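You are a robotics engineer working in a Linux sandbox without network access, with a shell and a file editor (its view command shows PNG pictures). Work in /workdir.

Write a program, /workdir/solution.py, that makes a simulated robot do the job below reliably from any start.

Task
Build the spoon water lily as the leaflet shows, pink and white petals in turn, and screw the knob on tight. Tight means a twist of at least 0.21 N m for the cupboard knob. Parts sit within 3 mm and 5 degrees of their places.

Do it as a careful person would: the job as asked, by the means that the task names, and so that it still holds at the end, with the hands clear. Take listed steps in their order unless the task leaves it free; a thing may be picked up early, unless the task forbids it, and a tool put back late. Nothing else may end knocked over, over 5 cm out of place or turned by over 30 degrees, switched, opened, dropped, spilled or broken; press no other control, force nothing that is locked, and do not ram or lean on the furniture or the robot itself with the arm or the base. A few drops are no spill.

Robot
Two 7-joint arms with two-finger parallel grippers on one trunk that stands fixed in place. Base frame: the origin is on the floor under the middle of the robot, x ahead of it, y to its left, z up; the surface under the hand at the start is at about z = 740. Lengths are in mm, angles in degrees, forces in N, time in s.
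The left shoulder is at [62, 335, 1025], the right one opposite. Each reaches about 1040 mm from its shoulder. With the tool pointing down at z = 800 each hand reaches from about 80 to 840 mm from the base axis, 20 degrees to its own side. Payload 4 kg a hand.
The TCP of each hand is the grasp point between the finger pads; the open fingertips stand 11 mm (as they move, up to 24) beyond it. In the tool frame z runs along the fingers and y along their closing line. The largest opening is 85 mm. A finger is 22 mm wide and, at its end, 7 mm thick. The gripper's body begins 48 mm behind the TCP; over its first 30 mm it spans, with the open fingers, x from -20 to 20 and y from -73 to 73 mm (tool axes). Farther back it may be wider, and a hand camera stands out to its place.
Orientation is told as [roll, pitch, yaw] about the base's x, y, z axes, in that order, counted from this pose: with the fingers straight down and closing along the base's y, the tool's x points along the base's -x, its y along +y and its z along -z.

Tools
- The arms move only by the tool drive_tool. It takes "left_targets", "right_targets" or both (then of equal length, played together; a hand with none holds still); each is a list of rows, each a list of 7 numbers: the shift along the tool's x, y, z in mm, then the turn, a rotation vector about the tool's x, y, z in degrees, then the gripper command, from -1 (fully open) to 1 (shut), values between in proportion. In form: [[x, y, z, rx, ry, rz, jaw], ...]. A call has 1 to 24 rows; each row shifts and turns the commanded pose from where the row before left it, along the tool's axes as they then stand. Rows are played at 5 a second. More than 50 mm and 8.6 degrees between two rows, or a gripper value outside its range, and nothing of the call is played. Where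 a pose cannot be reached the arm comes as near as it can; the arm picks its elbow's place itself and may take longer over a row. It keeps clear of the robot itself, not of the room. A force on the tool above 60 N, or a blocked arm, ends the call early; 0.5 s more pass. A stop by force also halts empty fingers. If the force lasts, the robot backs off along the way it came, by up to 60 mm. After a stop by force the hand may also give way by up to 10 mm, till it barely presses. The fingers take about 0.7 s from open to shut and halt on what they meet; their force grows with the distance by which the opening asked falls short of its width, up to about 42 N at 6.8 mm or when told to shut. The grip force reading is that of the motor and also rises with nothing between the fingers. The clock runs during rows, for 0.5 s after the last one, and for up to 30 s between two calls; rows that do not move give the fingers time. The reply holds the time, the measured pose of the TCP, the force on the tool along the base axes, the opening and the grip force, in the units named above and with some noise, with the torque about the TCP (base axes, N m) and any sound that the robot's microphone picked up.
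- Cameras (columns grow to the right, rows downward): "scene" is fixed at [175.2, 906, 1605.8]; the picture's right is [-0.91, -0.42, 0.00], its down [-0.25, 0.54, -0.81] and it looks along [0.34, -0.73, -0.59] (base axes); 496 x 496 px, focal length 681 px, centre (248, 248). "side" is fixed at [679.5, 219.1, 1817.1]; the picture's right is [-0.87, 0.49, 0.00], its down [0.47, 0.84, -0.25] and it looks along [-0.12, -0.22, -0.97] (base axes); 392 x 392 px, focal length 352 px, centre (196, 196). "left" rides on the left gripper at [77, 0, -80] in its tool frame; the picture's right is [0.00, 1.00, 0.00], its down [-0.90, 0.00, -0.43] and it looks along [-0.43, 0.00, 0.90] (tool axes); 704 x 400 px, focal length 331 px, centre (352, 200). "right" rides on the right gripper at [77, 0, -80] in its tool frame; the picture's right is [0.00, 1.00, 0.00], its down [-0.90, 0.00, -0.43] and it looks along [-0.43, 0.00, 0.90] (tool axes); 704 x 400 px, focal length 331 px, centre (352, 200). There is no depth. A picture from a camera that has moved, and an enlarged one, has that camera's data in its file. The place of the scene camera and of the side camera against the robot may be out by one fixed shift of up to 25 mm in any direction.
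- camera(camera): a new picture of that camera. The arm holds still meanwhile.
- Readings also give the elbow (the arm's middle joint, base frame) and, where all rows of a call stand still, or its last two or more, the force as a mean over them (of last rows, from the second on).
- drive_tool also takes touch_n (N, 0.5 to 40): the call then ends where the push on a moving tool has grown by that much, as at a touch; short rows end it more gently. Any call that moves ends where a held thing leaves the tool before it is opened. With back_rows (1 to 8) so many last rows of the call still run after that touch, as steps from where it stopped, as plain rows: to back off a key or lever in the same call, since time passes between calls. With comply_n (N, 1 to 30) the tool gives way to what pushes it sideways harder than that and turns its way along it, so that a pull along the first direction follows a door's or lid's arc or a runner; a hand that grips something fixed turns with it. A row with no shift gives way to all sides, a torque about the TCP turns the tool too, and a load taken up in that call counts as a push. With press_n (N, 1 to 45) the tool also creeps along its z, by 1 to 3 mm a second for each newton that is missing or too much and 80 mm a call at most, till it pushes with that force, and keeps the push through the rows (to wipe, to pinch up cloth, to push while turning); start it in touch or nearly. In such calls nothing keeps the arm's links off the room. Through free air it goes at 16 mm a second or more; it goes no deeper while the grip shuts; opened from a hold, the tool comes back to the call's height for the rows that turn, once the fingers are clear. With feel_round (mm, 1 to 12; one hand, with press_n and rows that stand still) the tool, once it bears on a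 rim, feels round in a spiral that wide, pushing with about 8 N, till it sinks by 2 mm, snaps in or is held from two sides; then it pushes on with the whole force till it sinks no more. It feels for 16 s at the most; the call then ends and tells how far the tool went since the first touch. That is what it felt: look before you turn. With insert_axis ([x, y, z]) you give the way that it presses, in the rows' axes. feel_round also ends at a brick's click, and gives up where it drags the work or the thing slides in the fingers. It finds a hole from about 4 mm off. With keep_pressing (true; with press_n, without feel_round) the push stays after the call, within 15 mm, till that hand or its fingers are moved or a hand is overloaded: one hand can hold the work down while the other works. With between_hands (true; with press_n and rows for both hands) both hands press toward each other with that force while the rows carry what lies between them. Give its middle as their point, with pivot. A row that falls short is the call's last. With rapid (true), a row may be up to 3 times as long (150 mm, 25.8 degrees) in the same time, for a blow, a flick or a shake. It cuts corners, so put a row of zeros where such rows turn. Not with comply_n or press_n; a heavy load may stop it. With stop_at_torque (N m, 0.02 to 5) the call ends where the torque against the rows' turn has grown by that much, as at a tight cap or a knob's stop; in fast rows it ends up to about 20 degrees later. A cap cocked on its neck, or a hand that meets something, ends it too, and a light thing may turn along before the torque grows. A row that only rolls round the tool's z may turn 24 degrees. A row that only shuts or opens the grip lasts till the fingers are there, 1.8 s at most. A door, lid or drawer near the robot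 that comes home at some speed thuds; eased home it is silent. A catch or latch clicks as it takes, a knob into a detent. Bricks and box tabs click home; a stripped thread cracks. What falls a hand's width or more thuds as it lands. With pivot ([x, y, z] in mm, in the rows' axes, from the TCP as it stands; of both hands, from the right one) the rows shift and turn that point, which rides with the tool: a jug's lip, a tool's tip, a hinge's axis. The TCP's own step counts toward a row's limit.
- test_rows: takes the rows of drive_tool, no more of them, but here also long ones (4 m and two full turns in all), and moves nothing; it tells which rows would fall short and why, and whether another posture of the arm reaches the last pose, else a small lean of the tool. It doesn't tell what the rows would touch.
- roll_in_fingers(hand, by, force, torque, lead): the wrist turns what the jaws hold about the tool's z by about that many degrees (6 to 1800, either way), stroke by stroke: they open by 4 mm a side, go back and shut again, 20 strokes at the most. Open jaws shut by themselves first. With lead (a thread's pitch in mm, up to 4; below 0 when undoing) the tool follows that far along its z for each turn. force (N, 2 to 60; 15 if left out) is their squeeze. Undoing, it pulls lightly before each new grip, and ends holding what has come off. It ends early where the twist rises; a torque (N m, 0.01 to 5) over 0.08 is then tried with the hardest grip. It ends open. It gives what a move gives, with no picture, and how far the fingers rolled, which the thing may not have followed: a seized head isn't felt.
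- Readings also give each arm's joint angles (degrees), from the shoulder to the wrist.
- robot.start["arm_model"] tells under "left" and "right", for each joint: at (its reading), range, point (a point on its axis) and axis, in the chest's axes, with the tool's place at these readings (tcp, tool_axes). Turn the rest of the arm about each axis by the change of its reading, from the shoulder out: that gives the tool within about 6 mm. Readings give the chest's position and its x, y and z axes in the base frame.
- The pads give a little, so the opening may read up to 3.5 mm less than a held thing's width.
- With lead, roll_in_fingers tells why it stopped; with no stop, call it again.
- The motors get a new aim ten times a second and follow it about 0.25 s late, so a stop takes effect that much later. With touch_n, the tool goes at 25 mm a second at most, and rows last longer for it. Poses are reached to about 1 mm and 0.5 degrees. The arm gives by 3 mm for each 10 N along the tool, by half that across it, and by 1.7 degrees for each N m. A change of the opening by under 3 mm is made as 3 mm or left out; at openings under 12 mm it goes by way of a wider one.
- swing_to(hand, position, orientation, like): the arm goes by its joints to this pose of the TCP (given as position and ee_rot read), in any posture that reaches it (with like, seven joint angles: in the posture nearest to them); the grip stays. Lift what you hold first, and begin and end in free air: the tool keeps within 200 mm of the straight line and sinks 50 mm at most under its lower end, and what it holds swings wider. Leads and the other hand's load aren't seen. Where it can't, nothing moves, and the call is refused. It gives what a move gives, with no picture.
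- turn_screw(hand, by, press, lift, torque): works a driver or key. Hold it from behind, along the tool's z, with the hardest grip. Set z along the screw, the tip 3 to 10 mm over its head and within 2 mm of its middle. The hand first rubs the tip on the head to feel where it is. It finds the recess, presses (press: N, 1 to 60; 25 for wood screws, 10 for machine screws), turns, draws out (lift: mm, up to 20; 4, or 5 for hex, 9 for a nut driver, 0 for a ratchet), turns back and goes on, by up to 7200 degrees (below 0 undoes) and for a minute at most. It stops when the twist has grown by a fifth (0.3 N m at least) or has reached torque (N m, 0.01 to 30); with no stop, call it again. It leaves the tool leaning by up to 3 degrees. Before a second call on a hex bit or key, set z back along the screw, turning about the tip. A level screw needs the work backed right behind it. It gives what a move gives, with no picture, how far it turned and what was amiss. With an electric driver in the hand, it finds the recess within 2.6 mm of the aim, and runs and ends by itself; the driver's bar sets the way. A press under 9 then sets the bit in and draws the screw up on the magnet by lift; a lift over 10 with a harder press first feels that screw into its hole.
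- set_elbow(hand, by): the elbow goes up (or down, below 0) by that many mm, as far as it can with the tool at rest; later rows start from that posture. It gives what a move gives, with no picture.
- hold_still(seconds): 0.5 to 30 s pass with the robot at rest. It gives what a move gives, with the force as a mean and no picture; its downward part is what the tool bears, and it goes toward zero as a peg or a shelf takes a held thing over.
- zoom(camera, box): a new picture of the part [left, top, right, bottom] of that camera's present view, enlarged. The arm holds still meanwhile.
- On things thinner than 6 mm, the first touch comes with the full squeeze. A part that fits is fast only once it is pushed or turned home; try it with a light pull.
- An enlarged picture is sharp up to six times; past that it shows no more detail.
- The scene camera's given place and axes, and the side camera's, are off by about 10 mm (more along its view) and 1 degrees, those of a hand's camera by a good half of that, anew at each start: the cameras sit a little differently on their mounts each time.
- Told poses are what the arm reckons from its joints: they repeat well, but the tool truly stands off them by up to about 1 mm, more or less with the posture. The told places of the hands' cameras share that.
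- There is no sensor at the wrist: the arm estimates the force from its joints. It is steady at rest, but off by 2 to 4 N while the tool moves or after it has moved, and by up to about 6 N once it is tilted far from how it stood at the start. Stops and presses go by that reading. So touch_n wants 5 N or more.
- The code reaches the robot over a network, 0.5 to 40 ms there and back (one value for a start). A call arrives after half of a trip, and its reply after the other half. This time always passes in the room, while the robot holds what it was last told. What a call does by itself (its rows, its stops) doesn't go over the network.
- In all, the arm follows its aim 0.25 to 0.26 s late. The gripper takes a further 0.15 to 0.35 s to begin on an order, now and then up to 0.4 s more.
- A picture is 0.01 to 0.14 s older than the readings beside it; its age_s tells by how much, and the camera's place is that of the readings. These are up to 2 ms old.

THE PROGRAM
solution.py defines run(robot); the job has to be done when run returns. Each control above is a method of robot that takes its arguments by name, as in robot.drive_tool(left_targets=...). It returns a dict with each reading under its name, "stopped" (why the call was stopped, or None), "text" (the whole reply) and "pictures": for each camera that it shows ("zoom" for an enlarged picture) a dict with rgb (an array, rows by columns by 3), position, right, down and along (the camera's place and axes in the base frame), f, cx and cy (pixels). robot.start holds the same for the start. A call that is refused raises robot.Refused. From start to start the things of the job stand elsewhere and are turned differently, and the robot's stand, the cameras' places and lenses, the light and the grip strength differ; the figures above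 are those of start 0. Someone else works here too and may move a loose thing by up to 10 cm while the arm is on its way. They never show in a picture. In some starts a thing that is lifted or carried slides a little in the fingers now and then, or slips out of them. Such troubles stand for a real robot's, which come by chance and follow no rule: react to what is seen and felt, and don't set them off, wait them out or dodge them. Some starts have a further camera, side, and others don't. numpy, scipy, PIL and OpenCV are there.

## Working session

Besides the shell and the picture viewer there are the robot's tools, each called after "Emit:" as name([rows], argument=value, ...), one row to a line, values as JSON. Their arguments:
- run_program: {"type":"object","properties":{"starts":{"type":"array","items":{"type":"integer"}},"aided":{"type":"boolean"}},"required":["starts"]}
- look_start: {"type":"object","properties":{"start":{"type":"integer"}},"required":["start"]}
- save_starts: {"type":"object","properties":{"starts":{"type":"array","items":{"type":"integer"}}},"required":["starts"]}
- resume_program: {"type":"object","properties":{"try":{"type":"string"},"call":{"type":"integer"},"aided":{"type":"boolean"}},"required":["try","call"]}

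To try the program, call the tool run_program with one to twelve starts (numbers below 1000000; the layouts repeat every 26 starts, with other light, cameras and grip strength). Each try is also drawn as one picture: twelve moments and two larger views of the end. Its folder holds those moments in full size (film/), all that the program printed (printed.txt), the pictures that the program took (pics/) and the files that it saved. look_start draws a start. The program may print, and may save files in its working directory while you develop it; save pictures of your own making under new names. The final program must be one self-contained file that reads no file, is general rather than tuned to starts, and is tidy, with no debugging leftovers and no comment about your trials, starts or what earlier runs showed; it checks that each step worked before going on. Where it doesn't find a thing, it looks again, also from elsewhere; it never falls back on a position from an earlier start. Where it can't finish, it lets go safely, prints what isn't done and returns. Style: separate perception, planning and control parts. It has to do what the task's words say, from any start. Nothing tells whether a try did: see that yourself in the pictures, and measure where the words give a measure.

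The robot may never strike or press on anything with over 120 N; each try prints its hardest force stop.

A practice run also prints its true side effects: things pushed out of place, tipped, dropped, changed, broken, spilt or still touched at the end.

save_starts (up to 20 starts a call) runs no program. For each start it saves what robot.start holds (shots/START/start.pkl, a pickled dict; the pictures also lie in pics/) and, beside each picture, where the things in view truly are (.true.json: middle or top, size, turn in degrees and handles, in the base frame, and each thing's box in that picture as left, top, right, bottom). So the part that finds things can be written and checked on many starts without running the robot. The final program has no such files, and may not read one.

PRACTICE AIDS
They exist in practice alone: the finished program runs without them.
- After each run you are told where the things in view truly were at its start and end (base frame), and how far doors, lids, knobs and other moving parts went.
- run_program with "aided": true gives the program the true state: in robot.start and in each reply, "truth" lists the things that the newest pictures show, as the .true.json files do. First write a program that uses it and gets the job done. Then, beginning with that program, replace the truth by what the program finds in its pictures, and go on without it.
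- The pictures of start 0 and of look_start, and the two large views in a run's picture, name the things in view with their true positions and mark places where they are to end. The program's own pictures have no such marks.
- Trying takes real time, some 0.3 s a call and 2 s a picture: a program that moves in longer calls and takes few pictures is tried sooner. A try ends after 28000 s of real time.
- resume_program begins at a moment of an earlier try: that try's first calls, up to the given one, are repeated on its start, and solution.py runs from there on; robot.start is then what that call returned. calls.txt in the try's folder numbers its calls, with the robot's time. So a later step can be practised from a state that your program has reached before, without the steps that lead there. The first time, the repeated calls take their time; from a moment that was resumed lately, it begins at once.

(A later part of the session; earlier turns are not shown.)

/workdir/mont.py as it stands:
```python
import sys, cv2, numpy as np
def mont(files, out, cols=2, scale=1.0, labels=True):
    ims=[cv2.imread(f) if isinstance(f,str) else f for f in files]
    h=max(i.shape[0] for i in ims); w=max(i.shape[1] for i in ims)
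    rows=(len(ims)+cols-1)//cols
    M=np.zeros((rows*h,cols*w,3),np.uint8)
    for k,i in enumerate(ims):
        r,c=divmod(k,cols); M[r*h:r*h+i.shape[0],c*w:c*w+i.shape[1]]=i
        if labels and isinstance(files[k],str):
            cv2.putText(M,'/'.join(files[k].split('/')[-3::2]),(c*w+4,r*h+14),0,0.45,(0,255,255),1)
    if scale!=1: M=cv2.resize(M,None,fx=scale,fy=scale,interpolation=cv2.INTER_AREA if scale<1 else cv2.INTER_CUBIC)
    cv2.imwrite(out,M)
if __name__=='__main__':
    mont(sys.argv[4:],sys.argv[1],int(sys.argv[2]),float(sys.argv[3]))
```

```bash
cd /workdir; for s in 3 11 20; do echo == $s; grep -v 'measure_base\|calibrate_on\|roll_in\| take \|   at \|call drive' runs/046_start$s/log.txt | sed -E 's/ +/ /g' | cut -c1-170 | grep -v 'check_hold d=.* score 0\.[789]'; done
```

```text
== 3
[106 156s] survey missing [] cpu58
[106 156s] TAKE left tin [ 452.6 -273.4 740. ] yaw-1.8 tilt0.0 pitch21 roll26 w4 lean33 direct slot None cost 0.1
[111 198s] review ~teaspoon d=[-1.99 2.03 -0.45] r=[-0.1 2.8 0.2]
[117 206s] close_in d=[-0.4 1.16 0.09] r=[-0. 0.1 -0.1] score 0.63 n1124 
[125 215s] check_hold d=[-0.08 0.42 1.19] r=[-1.2 0.7 -0.4] score 0.62 n476 
[132 223s] check_hold d=[0.11 0.12 0.43] r=[-0. 0.2 0.2] score 0.63 n478 
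[136 226s] check_hold d=[-0.29 -0.13 -0.24] r=[ 0. 0.1 -0.1] score 0.62 n478 
[143 239s] insert slot None lean 32 d=[ 1.41 0.51 -3.8 ] r=[-0.3 0.1 -0.2] F=[-1. 0.8 7.8] 
[146 243s] let_go [388.7 90.1 759.6] yaw-0.2 tilt0.3 
[148 244s] confirm d=[ 0.67 0.21 -1.31] r=[-0.2 0.3 -1. ] score 0.60 n554 
[148 244s] TOPPLE large hub
[148 244s] TAKE right large hub [ 482.1 -503.1 740.6] yaw7.6 tilt0.0 pitch44 roll51 w76 lean63 CLEAR slot None cost 3.5
[160 268s] close_in d=[-1.07 0.53 -0.49] r=[ 0. -0. 0.3] score 0.84 n981 
[160 268s] PRINT Trying again: there is less room round the large hub than it seemed.
[161 270s] TAKE right large hub [ 481. -502.7 740.1] yaw7.9 tilt0.0 pitch-0 roll-0 w30 lean0 direct slot None cost 0.0
[176 290s] close_in d=[-0.24 0.46 -0.56] r=[-0.2 0.1 -0.1] score 0.83 n910 
[202 334s] insert slot None lean 0 d=[-0.14 0.12 -0.8 ] r=[0. 0.1 0.1] F=[-1.4 -1.6 3.5] 
[205 338s] let_go [387. 89.1 763.8] yaw0.1 tilt0.1 
[207 339s] confirm d=[-0.09 0.02 -0.34] r=[-0.1 -0.1 0.1] score 0.83 n333 
[207 339s] TOPPLE small hub
[207 339s] TAKE right small hub [ 695.1 -457.7 740.2] yaw8.4 tilt0.0 pitch-47 roll-0 w56 lean47 CLEAR slot None cost 2.7
[220 363s] close_in d=[-1.12 1.91 -1.11] r=[-0.1 -0. -0.1] score 0.83 n500 
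[244 402s] let_go [515.1 -83.9 772.6] yaw-43.8 tilt105.3 
[261 413s] review +small hub [507.5 -71.4 774.5] yaw-33.8 tilt126.4 s0.85; ~white spoon d=[ 1.81 0.23 -0.68] r=[ 1.8 0.9 -0.4]
[261 413s] look_over [507. -76. 769.] [] cpu4
[261 413s] TAKE right small hub [507.5 -71.4 774.5] yaw-33.8 tilt126.4 pitch-72 roll-0 w56 lean55 RELAY slot None cost 3.9
[272 441s] close_in d=[ 0.31 -0.08 0.69] r=[-0. -0.3 0.1] score 0.84 n352 
[296 481s] let_go [501.1 -76.9 749.7] yaw90.0 tilt20.0 
[314 495s] review +small hub [502.9 -70.8 740. ] yaw40.9 tilt0.0 s0.84
[314 495s] look_over [501. -73. 761.] [] cpu5
[314 495s] TAKE right small hub [502.9 -70.8 740. ] yaw40.9 tilt0.0 pitch-0 roll-0 w24 lean0 direct slot None cost 0.0
[324 513s] close_in d=[-0.39 0.26 -0.43] r=[-0.1 -0. 0.2] score 0.83 n632 
[350 545s] insert slot None lean 1 d=[ 0.16 -0.27 -1.22] r=[-0.2 -0.1 -0.1] F=[-1.4 -0.7 -0.1] 
[353 548s] let_go [387.2 89.1 795.7] yaw-0.1 tilt0.2 
[355 549s] confirm d=[ 0.31 -0.3 -0.31] r=[ 0.1 -0.1 0.1] score 0.81 n303 
[355 549s] TOPPLE disc
[355 549s] TAKE right disc [ 902.7 -342.3 740.9] yaw2.3 tilt0.0 pitch-60 roll-26 w52 lean63 CLEAR slot None cost 3.4
[369 578s] close_in d=[-1.18 0.14 -1.41] r=[-0. 0. 0.3] score 0.82 n296 
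[392 615s] let_go [500. -64.4 768.1] yaw144.2 tilt115.2 
[409 629s] review +disc [504.4 -96.6 752.3] yaw-178.0 tilt180.0 s0.84
[409 629s] look_over [500. -75. 763.] [] 
[409 629s] TAKE left disc [504.4 -96.6 752.3] yaw-178.0 tilt180.0 pitch-141 roll47 w52 lean58 RELAY slot None cost 8.3
[421 657s] close_in d=[-0.25 0.83 -0.72] r=[ 0.7 0.4 -0.3] score 0.85 n248 
[442 695s] let_go [ 464.7 -175.2 765.4] yaw-55.1 tilt71.8 
[459 709s] review +disc [ 419.5 -198.3 752.3] yaw-178.7 tilt180.0 s0.84
[459 709s] look_over [ 457. -183. 769.] [] 
[459 709s] TAKE right disc [ 419.5 -198.3 752.3] yaw-178.7 tilt180.0 pitch152 roll39 w52 lean47 RELAY slot None cost 8.6
[470 730s] close_in d=[-0.74 0.66 -0.03] r=[-0.4 0.7 0.6] score 0.78 n248 
[479 740s] check_hold d=[-1. -0.8 1.79] r=[-3.8 2.5 0.1] score 0.61 n95 
[492 766s] let_go [ 464.2 -183.5 764.2] yaw-121.6 tilt66.0 
[510 779s] review +disc [ 474.3 -194.3 740.4] yaw3.0 tilt0.0 s0.83
[510 779s] look_over [ 456. -176. 769.] [] 
[510 779s] TAKE right disc [ 474.3 -194.3 740.4] yaw3.0 tilt0.0 pitch-0 roll-0 w52 lean0 direct slot None cost 0.0
[521 804s] close_in d=[-0.45 0.37 -1.03] r=[-0.1 -0. -0.1] score 0.82 n296 
[548 834s] insert slot None lean 0 d=[-0.3 0.21 -1.98] r=[-0. -0.2 -0. ] F=[-1.2 -0.6 2.2] 
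[551 838s] let_go [386.5 89.2 828.3] yaw-0.0 tilt0.2 
[553 839s] confirm d=[-0.17 0.1 -1.72] r=[-0.3 0. 0.2] score 0.83 n124 
[553 839s] TOPPLE knob
[553 839s] TAKE left knob [ 395.4 -103.3 746.7] yaw59.4 tilt48.1 pitch-40 roll-0 w31 lean8 CLEAR slot None cost 1.5
[564 862s] close_in FAIL score 0.60 n144 [407.1 -80.9 748.6] yaw-126.5 tilt59.2
[564 862s] PRINT Trying again: the knob lies otherwise than it seemed.
[565 864s] TAKE right knob [400.5 -93.3 741.5] yaw55.1 tilt0.0 pitch-0 roll-0 w31 lean0 direct slot None cost 0.3
[578 883s] close_in d=[ 0.01 -0.71 -0.24] r=[0. 0. 0.1] score 0.73 n182 
[590 898s] check_hold d=[ 0.24 -0.18 0.39] r=[-0.1 -0.2 0.1] score 0.68 n74 
[594 900s] check_hold d=[0.05 0.02 0.03] r=[0.1 0. 0.3] score 0.68 n72 
[601 908s] insert slot None lean 1 d=[ 0.2 -0.56 -0.22] r=[-0. 0.1 -0.1] F=[-1. -0.2 0.4] 
[639 1146s] tighten 0.286 d=[-1. 0.08 -0.28] r=[ 0.2 0.1 48.3] 
[642 1150s] let_go [387.1 88.1 843.4] yaw-8.3 tilt0.1 
[642 1150s] PRINT The lily is built, and its knob is tightened with about 0.29 N m.
[644 1157s] END cpu 118
== 11
[114 172s] survey missing [] cpu65
[114 172s] TAKE left pink spoon [649.9 185. 740.4] yaw-88.3 tilt22.8 pitch5 roll-0 w10 lean28 CLEAR slot None cost 0.1
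[124 215s] close_in d=[-0.36 -1.62 0.9 ] r=[-3.6 0.3 -0.1] score 0.76 n249 
[145 255s] let_go [377.4 28.9 743.5] yaw0.3 tilt24.6 
[162 267s] review -teaspoon [ 369.5 -113.5 740.1] yaw23.2 tilt15.3; +pink spoon [377.6 29.5 740.2] yaw0.9 tilt23.4 s0.82; +teaspoon [ 365.9 -116.8 740.3] yaw23.6 tilt27.6
[162 267s] look_over [438. 29. 752.] [] cpu5
[162 267s] TAKE left pink spoon [692.9 236.5 748.1] yaw0.0 tilt2.6 pitch-0 roll-0 w10 lean3 CLEAR slot None cost 0.7
[172 289s] close_in d=[-0.25 -1.4 1.38] r=[-0.7 0. 0.1] score 0.83 n380 
[190 315s] let_go [327.7 140.6 742.2] yaw-0.1 tilt24.7 
[206 325s] review +pink spoon [327.9 140.3 740.2] yaw0.4 tilt23.2 s0.81
[206 325s] look_over [389. 141. 751.] [] cpu3
[206 325s] TAKE left stand [747.8 124.7 740.2] yaw0.7 tilt0.0 pitch-5 roll9 w6 lean10 DRAG slot None cost 1.3
[239 366s] look_over [726. 136. 753.] [] 
[239 366s] drag pull [-21.65 12.5 0. ] moved {'stand': array([-21.5, 11.9, 0. ])} 
[239 366s] TAKE left tin [ 601.1 -128.7 740. ] yaw8.8 tilt0.0 pitch0 roll33 w4 lean33 direct slot None cost 0.1
[250 383s] close_in d=[-0.6 -0.57 0.16] r=[ 0.2 -0.2 0.1] score 0.64 n1096 
[260 394s] check_hold d=[-0.39 -0.73 1.08] r=[-1.3 -0.1 -0.2] score 0.64 n461 
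[266 400s] check_hold d=[0.19 0.18 0.31] r=[-0.2 0. 0. ] score 0.61 n462 
[270 403s] check_hold d=[0.04 0.29 0.32] r=[ 0.1 -0.1 0.1] score 0.60 n458 
[278 417s] insert slot None lean 32 d=[-0.11 1.28 -1.4 ] r=[-0.1 -0.3 -0.2] F=[ 0.3 -2.9 3.5] 
[281 420s] let_go [725.8 137.4 761.9] yaw-0.2 tilt0.3 
[283 421s] confirm d=[ 0.2 0.8 -1.4] r=[-0.2 -0.2 -0.5] score 0.60 n545 
[283 421s] TOPPLE large hub
[283 421s] TAKE right large hub [ 415.8 -200.7 740. ] yaw19.2 tilt0.0 pitch60 roll-26 w76 lean63 CLEAR slot None cost 4.8
[298 449s] close_in d=[-0.33 0.3 0.09] r=[-0.1 -0.1 0. ] score 0.85 n906 
[321 485s] let_go [ 551.2 -158.7 782.8] yaw86.3 tilt119.8 
[338 497s] review +large hub [ 512.9 -125. 772. ] yaw178.5 tilt180.0 s0.85
[338 497s] look_over [ 544. -151. 777.] [] cpu5
[338 497s] TAKE left large hub [ 512.9 -125. 772. ] yaw178.5 tilt180.0 pitch-141 roll47 w76 lean58 RELAY slot None cost 7.9
[353 530s] close_in d=[0.63 0.33 0.47] r=[ 0.5 -1. -0.2] score 0.81 n232 
[360 538s] check_hold FAIL score 0.81 n232 [ 512.3 -124.7 771.5] yaw178.8 tilt178.9
[360 538s] PRINT Trying again: the large hub has slipped out.
[362 540s] PRINT Trying again: a move was stopped: stopped in row 1 (left hand): the held thing left the tool; the commanded pose is now the measured one.
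[380 556s] review +large hub [ 512.2 -124.1 772. ] yaw-179.0 tilt180.0 s0.85
[380 556s] look_over [ 512. -125. 750.] [] cpu5
[380 556s] TAKE left large hub [ 512.2 -124.1 772. ] yaw-179.0 tilt180.0 pitch-141 roll47 w76 lean58 RELAY slot None cost 7.9
[392 582s] close_in d=[1.11 0.35 0.71] r=[ 0.6 -2. 0.1] score 0.83 n232 
[417 622s] let_go [ 525.9 -149.5 774.8] yaw76.9 tilt65.9 
[439 641s] review +large hub [ 507.9 -148.2 740.5] yaw45.4 tilt0.0 s0.85
[439 641s] look_over [ 537. -150. 780.] [] 
[439 641s] TAKE left large hub [ 507.9 -148.2 740.5] yaw45.4 tilt0.0 pitch-9 roll-5 w30 lean10 direct slot None cost 0.3
[449 659s] close_in d=[ 0.17 0.98 -0.47] r=[-0.2 0.1 0. ] score 0.84 n961 
[475 694s] insert slot None lean 9 d=[-0.95 1.21 -0.67] r=[ 0.1 -0. -0.3] F=[0.5 0.8 1.1] 
[478 697s] let_go [724.9 137.9 764.5] yaw-0.3 tilt0.1 
[480 698s] confirm d=[-0.79 0.71 -0.34] r=[-0. 0.1 -0.3] score 0.83 n417 
[480 698s] TOPPLE small hub
[480 698s] TAKE right small hub [ 852.7 -400.3 740. ] yaw43.7 tilt0.0 pitch0 roll48 w56 lean48 CLEAR slot None cost 2.7
[496 727s] close_in d=[-0.75 -0.04 0.66] r=[ 0.1 0. -0. ] score 0.83 n739 
[520 766s] let_go [644.7 -35.3 771.8] yaw-44.9 tilt105.1 
[540 785s] review +small hub [637. -47.4 774.5] yaw27.0 tilt126.3 s0.85
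[540 785s] look_over [637. -43. 769.] [] cpu6
[540 785s] TAKE right small hub [637. -47.4 774.5] yaw27.0 tilt126.3 pitch-64 roll27 w56 lean63 RELAY slot None cost 4.2
[551 818s] close_in d=[ 0.42 -0.12 -0.06] r=[-0.3 -0.2 -0.1] score 0.84 n341 
[572 854s] let_go [ 450.6 -191.6 749.5] yaw-58.5 tilt20.3 
[588 869s] review +small hub [ 450.5 -196.7 740.1] yaw74.9 tilt0.0 s0.84
[588 869s] look_over [ 451. -196. 761.] [] cpu6
[588 869s] TAKE left small hub [ 450.5 -196.7 740.1] yaw74.9 tilt0.0 pitch5 roll9 w24 lean10 direct slot None cost 0.6
[602 900s] close_in d=[-0.37 -0.17 0.07] r=[-0.2 0.1 0.1] score 0.83 n674 
[625 927s] insert slot None lean 10 d=[ 0.18 -0.41 -0.66] r=[ 0. -0. 0.1] F=[-3.2 1.1 2.8] 
[628 930s] let_go [726.1 136.2 796.8] yaw120.1 tilt0.0 
[630 931s] confirm d=[ 0.8 0.04 -0.6 ] r=[ 0.3 -0.1 0.1] score 0.79 n312 
[630 931s] TOPPLE disc
[630 931s] TAKE right disc [ 767.8 -287. 740. ] yaw3.1 tilt0.0 pitch-60 roll-26 w52 lean63 CLEAR slot None cost 4.1
[646 959s] close_in d=[-0.26 -0.06 0.11] r=[ 0. -0.1 -0.8] score 0.80 n296 
[667 993s] let_go [ 531.2 -145.2 768.3] yaw-36.0 tilt114.8 
[685 1004s] review +disc [ 528.7 -117.6 740.8] yaw1.2 tilt0.0 s0.79
[685 1004s] look_over [ 531. -134. 763.] [] 
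[685 1004s] TAKE left disc [ 528.7 -117.6 740.8] yaw1.2 tilt0.0 pitch-9 roll-5 w52 lean10 direct slot None cost 0.6
[700 1030s] close_in d=[0.36 0.86 0.78] r=[ 0. -0. -0.] score 0.76 n298 
[718 1049s] REFUSED swing_to it found no way there; nothing moved from [ 19.9 52.4 -1.5 38.8 8.4 74.1 127.5] [753.3 110.9 978.6] {'position': array([742.37, 125.04, 972.7
[720 1056s] REFUSED swing_to it found no way there; nothing moved from [16.1 52.5 0.2 38.3 -1.5 77.2 14. ] [742.4 125.1 973.2] {'position': array([733.39, 135.83, 974.73]
[754 1125s] PRINT Trying again: the disc does not go in.
[768 1154s] let_go [ 531.1 -140. 741.2] yaw-0.2 tilt0.1 
[785 1168s] review +disc [ 530.4 -140.6 752.3] yaw-179.3 tilt180.0 s0.85
[785 1168s] look_over [ 531. -140. 753.] [] 
[785 1168s] TAKE left disc [ 530.4 -140.6 752.3] yaw-179.3 tilt180.0 pitch122 roll-0 w52 lean58 RELAY slot None cost 9.5
[796 1194s] close_in d=[ 0.04 -1.17 0.04] r=[ 0.2 -0.6 -0.1] score 0.83 n213 
[818 1232s] let_go [ 530.3 -133.9 764.3] yaw89.6 tilt71.9 
[836 1246s] review +disc [ 529.7 -117.4 740.3] yaw-1.6 tilt0.0 s0.84
[836 1246s] look_over [ 530. -145. 768.] [] 
[836 1246s] TAKE left disc [ 529.7 -117.4 740.3] yaw-1.6 tilt0.0 pitch-0 roll-0 w52 lean0 direct slot None cost 1.2
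[846 1260s] close_in d=[-0.8 0.09 0.03] r=[ 0. -0. 0.8] score 0.82 n298 
[869 1288s] insert slot None lean 0 d=[-0.61 -0.05 -2.1 ] r=[-0.1 -0.2 0.1] F=[-1.9 -1. 3.5] 
[872 1291s] let_go [726.4 136.2 829.2] yaw120.1 tilt0.2 
[874 1292s] confirm d=[-0.28 -0.24 -1.87] r=[ 0.3 -1.2 0.2] score 0.82 n127 
[874 1292s] TOPPLE knob
[874 1292s] TAKE right knob [ 525.3 -288.8 740. ] yaw88.0 tilt0.0 pitch-0 roll-40 w31 lean40 CLEAR slot None cost 1.9
[891 1322s] close_in d=[-0.26 0.44 0.22] r=[-0. -0.1 -0.1] score 0.68 n169 
[911 1353s] let_go [620.5 -37.1 759.1] yaw180.0 tilt99.7 
[931 1372s] review +knob [621. -28.2 747.9] yaw-90.1 tilt61.1 s0.83
[931 1372s] look_over [620. -49. 757.] [] cpu4
[931 1372s] TAKE right knob [621. -28.2 747.9] yaw-90.1 tilt61.1 pitch-10 roll-0 w31 lean51 RELAY slot None cost 0.9
[941 1396s] close_in d=[-0.84 -0. 1.11] r=[-0.2 -1.7 -0.3] score 0.72 n207 
[951 1407s] check_hold d=[-0.43 0.05 0.15] r=[ 0. 0.4 -0.6] score 0.69 n71 
[964 1436s] let_go [ 530.2 -128.9 742.3] yaw90.5 tilt0.2 
[980 1446s] review +knob [ 531. -126.4 740. ] yaw45.6 tilt0.0 s0.80
[980 1446s] look_over [ 530. -129. 754.] [] cpu5
[980 1446s] TAKE left knob [ 531. -126.4 740. ] yaw45.6 tilt0.0 pitch-0 roll-0 w31 lean0 direct slot None cost 0.7
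[995 1478s] close_in d=[ 0.16 -0.3 1.49] r=[0. 0. 0.9] score 0.73 n183 
[1016 1507s] check_hold d=[-0.05 -0.11 -0.09] r=[ 0.1 0. -0.8] score 0.61 n68 
[1026 1517s] check_hold d=[ 0.05 -0.02 0.04] r=[-0.4 -0.1 0.2] score 0.61 n66 
[1033 1525s] insert slot None lean 1 d=[ 0.5 -0.14 -0.42] r=[-0.2 -0.1 0.2] F=[-1. -0.6 0.3] 
[1065 1758s] tighten 0.280 d=[-0.22 0.06 0.3 ] r=[ 0. -0.1 36. ] 
[1068 1761s] let_go [725.1 135.9 844.1] yaw-115.9 tilt0.4 
[1068 1761s] PRINT The lily is built, and its knob is tightened with about 0.28 N m.
[1071 1768s] END cpu 197
== 20
[111 168s] survey missing [] cpu65
[111 168s] TAKE left tin [ 566.7 -277.8 740. ] yaw3.8 tilt0.0 pitch0 roll33 w4 lean33 direct slot None cost 0.1
[122 216s] close_in d=[-1.17 -0.27 -0.05] r=[ 0.2 0.1 -0.2] score 0.66 n1119 
[128 222s] check_hold d=[ 0.09 -0.39 1.1 ] r=[-2. 0.1 0.3] score 0.65 n464 
[134 227s] check_hold d=[ 0.07 -0.04 -0.1 ] r=[ 0. 0.1 -0. ] score 0.63 n464 
[138 230s] check_hold d=[0.05 0.1 0.01] r=[ 0. -0. 0.] score 0.61 n464 
[146 244s] insert slot None lean 32 d=[ 0.88 -0.72 -2.66] r=[-0.2 -0.1 -0. ] F=[-0.2 1.3 3.6] 
[149 248s] let_go [673. -33.5 760.5] yaw-0.0 tilt0.2 
[151 248s] confirm d=[ 0.75 -0.84 -1.47] r=[-0.3 0.1 -0.4] score 0.62 n554 
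[151 248s] TOPPLE large hub
[151 248s] TAKE right large hub [ 360.9 -374.8 740. ] yaw33.0 tilt0.0 pitch60 roll26 w76 lean63 CLEAR slot None cost 4.3
[166 276s] close_in d=[0.63 0.02 0.51] r=[ 0.1 -0.1 0. ] score 0.85 n913 
[187 312s] let_go [414.5 30.3 783.1] yaw-130.8 tilt120.0 
[206 327s] review +large hub [369.3 28.1 772. ] yaw179.4 tilt180.0 s0.85
[206 327s] look_over [404. 30. 777.] [] cpu5
[206 327s] TAKE right large hub [369.3 28.1 772. ] yaw179.4 tilt180.0 pitch-126 roll-25 w76 lean58 RELAY slot None cost 7.7
[216 355s] close_in d=[ 0.63 -0.54 4.81] r=[ 0.2 -0.1 -0.5] score 0.84 n270 
[240 394s] let_go [386.6 30.4 773.2] yaw-50.4 tilt61.0 
[259 408s] review +large hub [361.1 28.5 740.7] yaw33.4 tilt0.0 s0.86
[259 408s] look_over [397. 30. 779.] [] cpu5
[259 408s] TAKE right large hub [361.1 28.5 740.7] yaw33.4 tilt0.0 pitch-0 roll-0 w30 lean0 direct slot None cost 0.1
[266 426s] LOSE large hub [361.1 28.5 740.7] yaw33.4 tilt0.0 opening 42.3
[266 426s] close_in FAIL score 0.19 n151 [355.4 25.4 770.7] yaw122.3 tilt145.9
[266 426s] PRINT Trying again: the large hub is no longer where it was.
[283 439s] review +large hub [329.9 75.4 740.2] yaw-8.6 tilt0.0 s0.86
[283 439s] look_over [361. 29. 753.] [] cpu4
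[283 439s] TAKE right large hub [329.9 75.4 740.2] yaw-8.6 tilt0.0 pitch-0 roll-0 w30 lean0 direct slot None cost 0.1
[293 455s] close_in d=[ 0.23 -0.31 0.13] r=[ 0.1 -0. -0. ] score 0.84 n904 
[321 503s] insert slot None lean 0 d=[-0.33 0.19 -0.63] r=[0.2 0.2 0. ] F=[-0.8 1. 1.9] 
[324 506s] let_go [673.4 -33.3 765.1] yaw-90.0 tilt0.3 
[326 507s] confirm d=[-0.28 0.02 -0.45] r=[ 0.4 0.1 -0. ] score 0.84 n347 
[326 507s] TOPPLE small hub
[326 507s] TAKE right small hub [ 691.8 -492.6 740.3] yaw54.2 tilt0.0 pitch44 roll22 w56 lean48 CLEAR slot None cost 2.7
[340 536s] close_in d=[-0.03 0.38 0.98] r=[-0. -0.1 -0.3] score 0.85 n725 
[361 571s] let_go [421.6 10.5 772.1] yaw-113.6 tilt104.8 
[378 584s] review +small hub [406.8 6.5 774.5] yaw3.0 tilt126.3 s0.85
[378 584s] look_over [410. 10. 769.] [] cpu5
[378 584s] TAKE right small hub [406.8 6.5 774.5] yaw3.0 tilt126.3 pitch-73 roll0 w56 lean54 RELAY slot None cost 4.0
[390 617s] close_in d=[-0.28 -0.3 0.68] r=[-0.3 -0. 6.1] score 0.56 n676 
[398 626s] check_hold d=[ 0.04 -0.4 -0.06] r=[ 0. -0.1 3.2] score 0.59 n338 
[407 648s] check_hold d=[ 0.09 -0.07 0.01] r=[-0. -0.1 0.5] score 0.60 n338 
[412 656s] let_go [405.3 5.4 750. ] yaw134.9 tilt19.9 
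[430 669s] review +small hub [402. 9.1 740.1] yaw32.0 tilt0.0 s0.85
[430 669s] look_over [402. 8. 761.] [] cpu4
[430 669s] TAKE right small hub [402. 9.1 740.1] yaw32.0 tilt0.0 pitch-0 roll-0 w24 lean0 direct slot None cost 0.1
[441 698s] close_in d=[ 0.52 -0.24 0.09] r=[-0. 0. 0.] score 0.84 n637 
[466 728s] insert slot None lean 1 d=[ 0.46 0.35 -0.88] r=[ 0.1 -0.2 0.3] F=[-0.7 -0.6 1.6] 
[469 731s] let_go [673.4 -33.4 797. ] yaw0.3 tilt0.2 
[471 732s] confirm d=[ 0.72 0.11 -0.04] r=[-0. 0.1 -0.2] score 0.80 n311 
[471 732s] TOPPLE disc
[471 732s] TAKE right disc [ 839. -377.4 740.8] yaw-1.0 tilt0.0 pitch-60 roll-26 w52 lean63 CLEAR slot None cost 3.8
[486 761s] close_in d=[-0.56 0.79 0.71] r=[-0. -0. 0.1] score 0.82 n296 
[505 793s] check_hold d=[ 2.41 1.21 -4.2 ] r=[-0.2 1.1 0.7] score 0.66 n128 
[510 799s] let_go [416.2 10.8 769.7] yaw53.8 tilt115.2 
[527 812s] review +disc [383.6 10.3 752.3] yaw179.5 tilt180.0 s0.84
[527 812s] look_over [405. 11. 765.] [] 
[527 812s] TAKE left disc [383.6 10.3 752.3] yaw179.5 tilt180.0 pitch-126 roll25 w52 lean58 RELAY slot None cost 8.3
[540 842s] close_in d=[ 1.19 -0.53 -0.37] r=[-0. 0.1 0.3] score 0.79 n248 
[557 876s] let_go [409.4 15.6 764.6] yaw-28.3 tilt71.8 
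[575 888s] review +disc [412.2 -34.4 740. ] yaw0.8 tilt0.0 s0.79
[575 888s] look_over [409. 4. 768.] [] 
[575 888s] TAKE left disc [412.2 -34.4 740. ] yaw0.8 tilt0.0 pitch0 roll10 w52 lean10 direct slot None cost 0.3
[582 902s] close_in FAIL score 0.72 n174 [410.9 -30.9 749.6] yaw173.1 tilt172.2
[582 902s] PRINT Trying again: the disc lies otherwise than it seemed.
[583 904s] TAKE right disc [410.9 -30.9 752.3] yaw173.1 tilt180.0 pitch-137 roll-21 w52 lean47 RELAY slot None cost 8.6
[597 927s] close_in d=[-2.48 -3.1 -0.6 ] r=[ 0.3 -0.4 -0.8] score 0.84 n249 
[620 966s] let_go [414.7 6.1 765.1] yaw73.4 tilt72.0 
[638 982s] review +disc [428. -10.6 741. ] yaw1.0 tilt0.0 s0.85
[638 982s] look_over [407. 14. 769.] [] 
[638 982s] TAKE right disc [428. -10.6 741. ] yaw1.0 tilt0.0 pitch-0 roll-0 w52 lean0 direct slot None cost 0.0
[648 1000s] close_in d=[-0.1 -0.52 -0.7 ] r=[-0.1 0. 1.2] score 0.82 n296 
[676 1030s] insert slot None lean 2 d=[ 0.36 -0.44 -2.36] r=[-0.2 -0.2 0. ] F=[-0.5 1.2 1.2] 
[679 1033s] let_go [673.9 -33.9 829.4] yaw30.0 tilt0.2 
[681 1034s] confirm d=[ 0.37 -0.73 -1.05] r=[-1. 0.6 0.5] score 0.81 n130 
[681 1034s] TOPPLE knob
[681 1034s] TAKE left knob [438.7 -95.6 740. ] yaw114.7 tilt0.0 pitch31 roll27 w31 lean40 CLEAR slot None cost 1.6
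[696 1059s] close_in d=[1.84 0.73 1.06] r=[-0.1 0.1 1.9] score 0.73 n244 
[705 1069s] check_hold d=[ 0.4 -0.29 -0.22] r=[-0.1 -0.2 0.6] score 0.69 n107 
[719 1094s] let_go [411.9 -9. 760.6] yaw125.0 tilt100.2 
[736 1105s] review +knob [412.2 -14.5 755.9] yaw130.4 tilt86.4 s0.81
[736 1105s] look_over [420. -1. 759.] [] cpu4
[736 1105s] TAKE left knob [412.2 -14.5 755.9] yaw130.4 tilt86.4 pitch-63 roll0 w31 lean32 RELAY slot None cost 3.1
[747 1131s] close_in d=[ 0.67 -0.28 0.59] r=[ 1.2 1.7 -9.1] score 0.72 n199 
[757 1143s] check_hold d=[ 0.5 0.14 -0.24] r=[ 0.9 -0.7 -0.8] score 0.64 n62 
[765 1164s] check_hold d=[ 0.41 -0.03 -0.28] r=[ 0.1 -1.2 0.1] score 0.63 n62 
[770 1170s] let_go [420.9 0.1 741.5] yaw-135.1 tilt0.2 
[787 1182s] review +knob [421.6 0.4 740.6] yaw43.5 tilt0.0 s0.82
[787 1182s] look_over [421. 0. 753.] [] cpu5
[787 1182s] TAKE right knob [421.6 0.4 740.6] yaw43.5 tilt0.0 pitch-0 roll-0 w31 lean0 direct slot None cost 0.3
[800 1207s] close_in d=[0.98 0.38 1.01] r=[-0. 0. 0.6] score 0.72 n167 
[821 1234s] check_hold d=[-0.52 0.07 -1.23] r=[ 3.1 -0.1 0.5] score 0.61 n66 
[824 1238s] insert slot None lean 3 d=[ 0.35 0.35 -1. ] r=[0.3 0.2 0. ] F=[-0.4 0.7 1. ] 
[869 1426s] tighten -0.052 d=[-0.22 -1.27 -1.41] r=[ 0.3 0.6 67. ] 
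[911 1566s] tighten 0.166 d=[-1.25 -0.98 -1.06] r=[ 0.2 -0.5 67.6] 
[934 1604s] tighten 0.301 d=[ 0.27 -0.22 -0.31] r=[ 0.2 -0.4 36.1] 
[937 1608s] let_go [672.7 -32.8 844.1] yaw4.2 tilt0.6 
[937 1608s] PRINT The lily is built, and its knob is tightened with about 0.30 N m.
[940 1614s] END cpu 167
```

```bash
cd /workdir && grep 'roll_in\|tighten' runs/046_start20/log.txt | sed -E 's/ +/ /g' | cut -c1-330; grep -A3 '^\[360 \|^\[353 ' runs/046_start11/log.txt | cut -c1-300; python mont.py v/kk.jpg 2 1 runs/046_start3/fit_0421_close_in.jpg runs/046_start11/fit_0700_close_in.jpg runs/046_start20/fit_0582_close_in_FAIL.jpg runs/046_start20/fit_0540_close_in.jpg runs/046_start11/fit_0353_close_in.jpg runs/046_start3/fit_0564_close_in_FAIL.jpg
```

```text
[825 1238s] call roll_in_fingers {} stopped: None {'fingers rolled': 720.0, 'strokes': 5} [672.8, -33.1, 880.3] [-2.2, 0.3, -0.5] 46.8 [0.02, -0.4, -0.22]
[828 1293s] call roll_in_fingers {} stopped: None {'fingers rolled': 700.0, 'strokes': 5} [671.6, -36.4, 874.8] [-0.7, -0.1, -1.6] 46.8 [0.08, -0.02, -0.17]
[831 1363s] call roll_in_fingers {} stopped: the grip shut on nothing {'fingers rolled': 0.0, 'strokes': 0} [659.7, -42.2, 873.9] [-0.4, 2.8, -2.7] 0.0 [-0.44, -0.03, -0.2]
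[869 1426s] tighten -0.052 d=[-0.22 -1.27 -1.41] r=[ 0.3 0.6 67. ] 
[870 1426s] call roll_in_fingers {} stopped: None {'fingers rolled': 720.0, 'strokes': 6} [681.5, -34.3, 874.3] [-0.8, 0.8, -3.0] 46.8 [-0.14, -0.28, -0.23]
[873 1492s] call roll_in_fingers {} stopped: the twist at the wrist rose to the torque asked for {'fingers rolled': 221.0, 'strokes': 4} [681.2, -34.4, 879.5] [-0.6, -0.4, -1.9] 45.9 [0.22, -0.19, -0.19]
[911 1566s] tighten 0.166 d=[-1.25 -0.98 -1.06] r=[ 0.2 -0.5 67.6] 
[912 1566s] call roll_in_fingers {} stopped: the twist at the wrist rose to the torque asked for {'fingers rolled': 0.0, 'strokes': 2} [673.3, -34.7, 880.0] [-0.9, 1.0, -2.1] 45.9 [-0.04, -0.18, -0.26]
[934 1604s] tighten 0.301 d=[ 0.27 -0.22 -0.31] r=[ 0.2 -0.4 36.1] 
[937 1608s] PRINT The lily is built, and its knob is tightened with about 0.30 N m.
[353 530s]    close_in d=[0.63 0.33 0.47] r=[ 0.5 -1.  -0.2] score 0.81 n232 
[360 538s]    check_hold FAIL score 0.81 n232 [ 512.3 -124.7  771.5] yaw178.8 tilt178.9
[360 538s] PRINT Trying again: the large hub has slipped out.
[360 538s]    at left [ 19.  70.  -4.  61. -55.  74. 130.] [ 516. -118.  802.] open 0.0
[362 539s]    call drive_tool {} stopped: stopped in row 1 (left hand): the held thing left the tool {} [516.7, -117.2, 807.0] [-0.9, -0.6, 0.5] 0.0 [0.11, 0.04, -0.04]
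[362 540s] PRINT Trying again: a move was stopped: stopped in row 1 (left hand): the held thing left the tool; the commanded pose is now the measured one.
[362 540s]    at left [ 19.  69.  -3.  62. -56.  75. 130.] [ 517. -117.  807.] open 0.0
```

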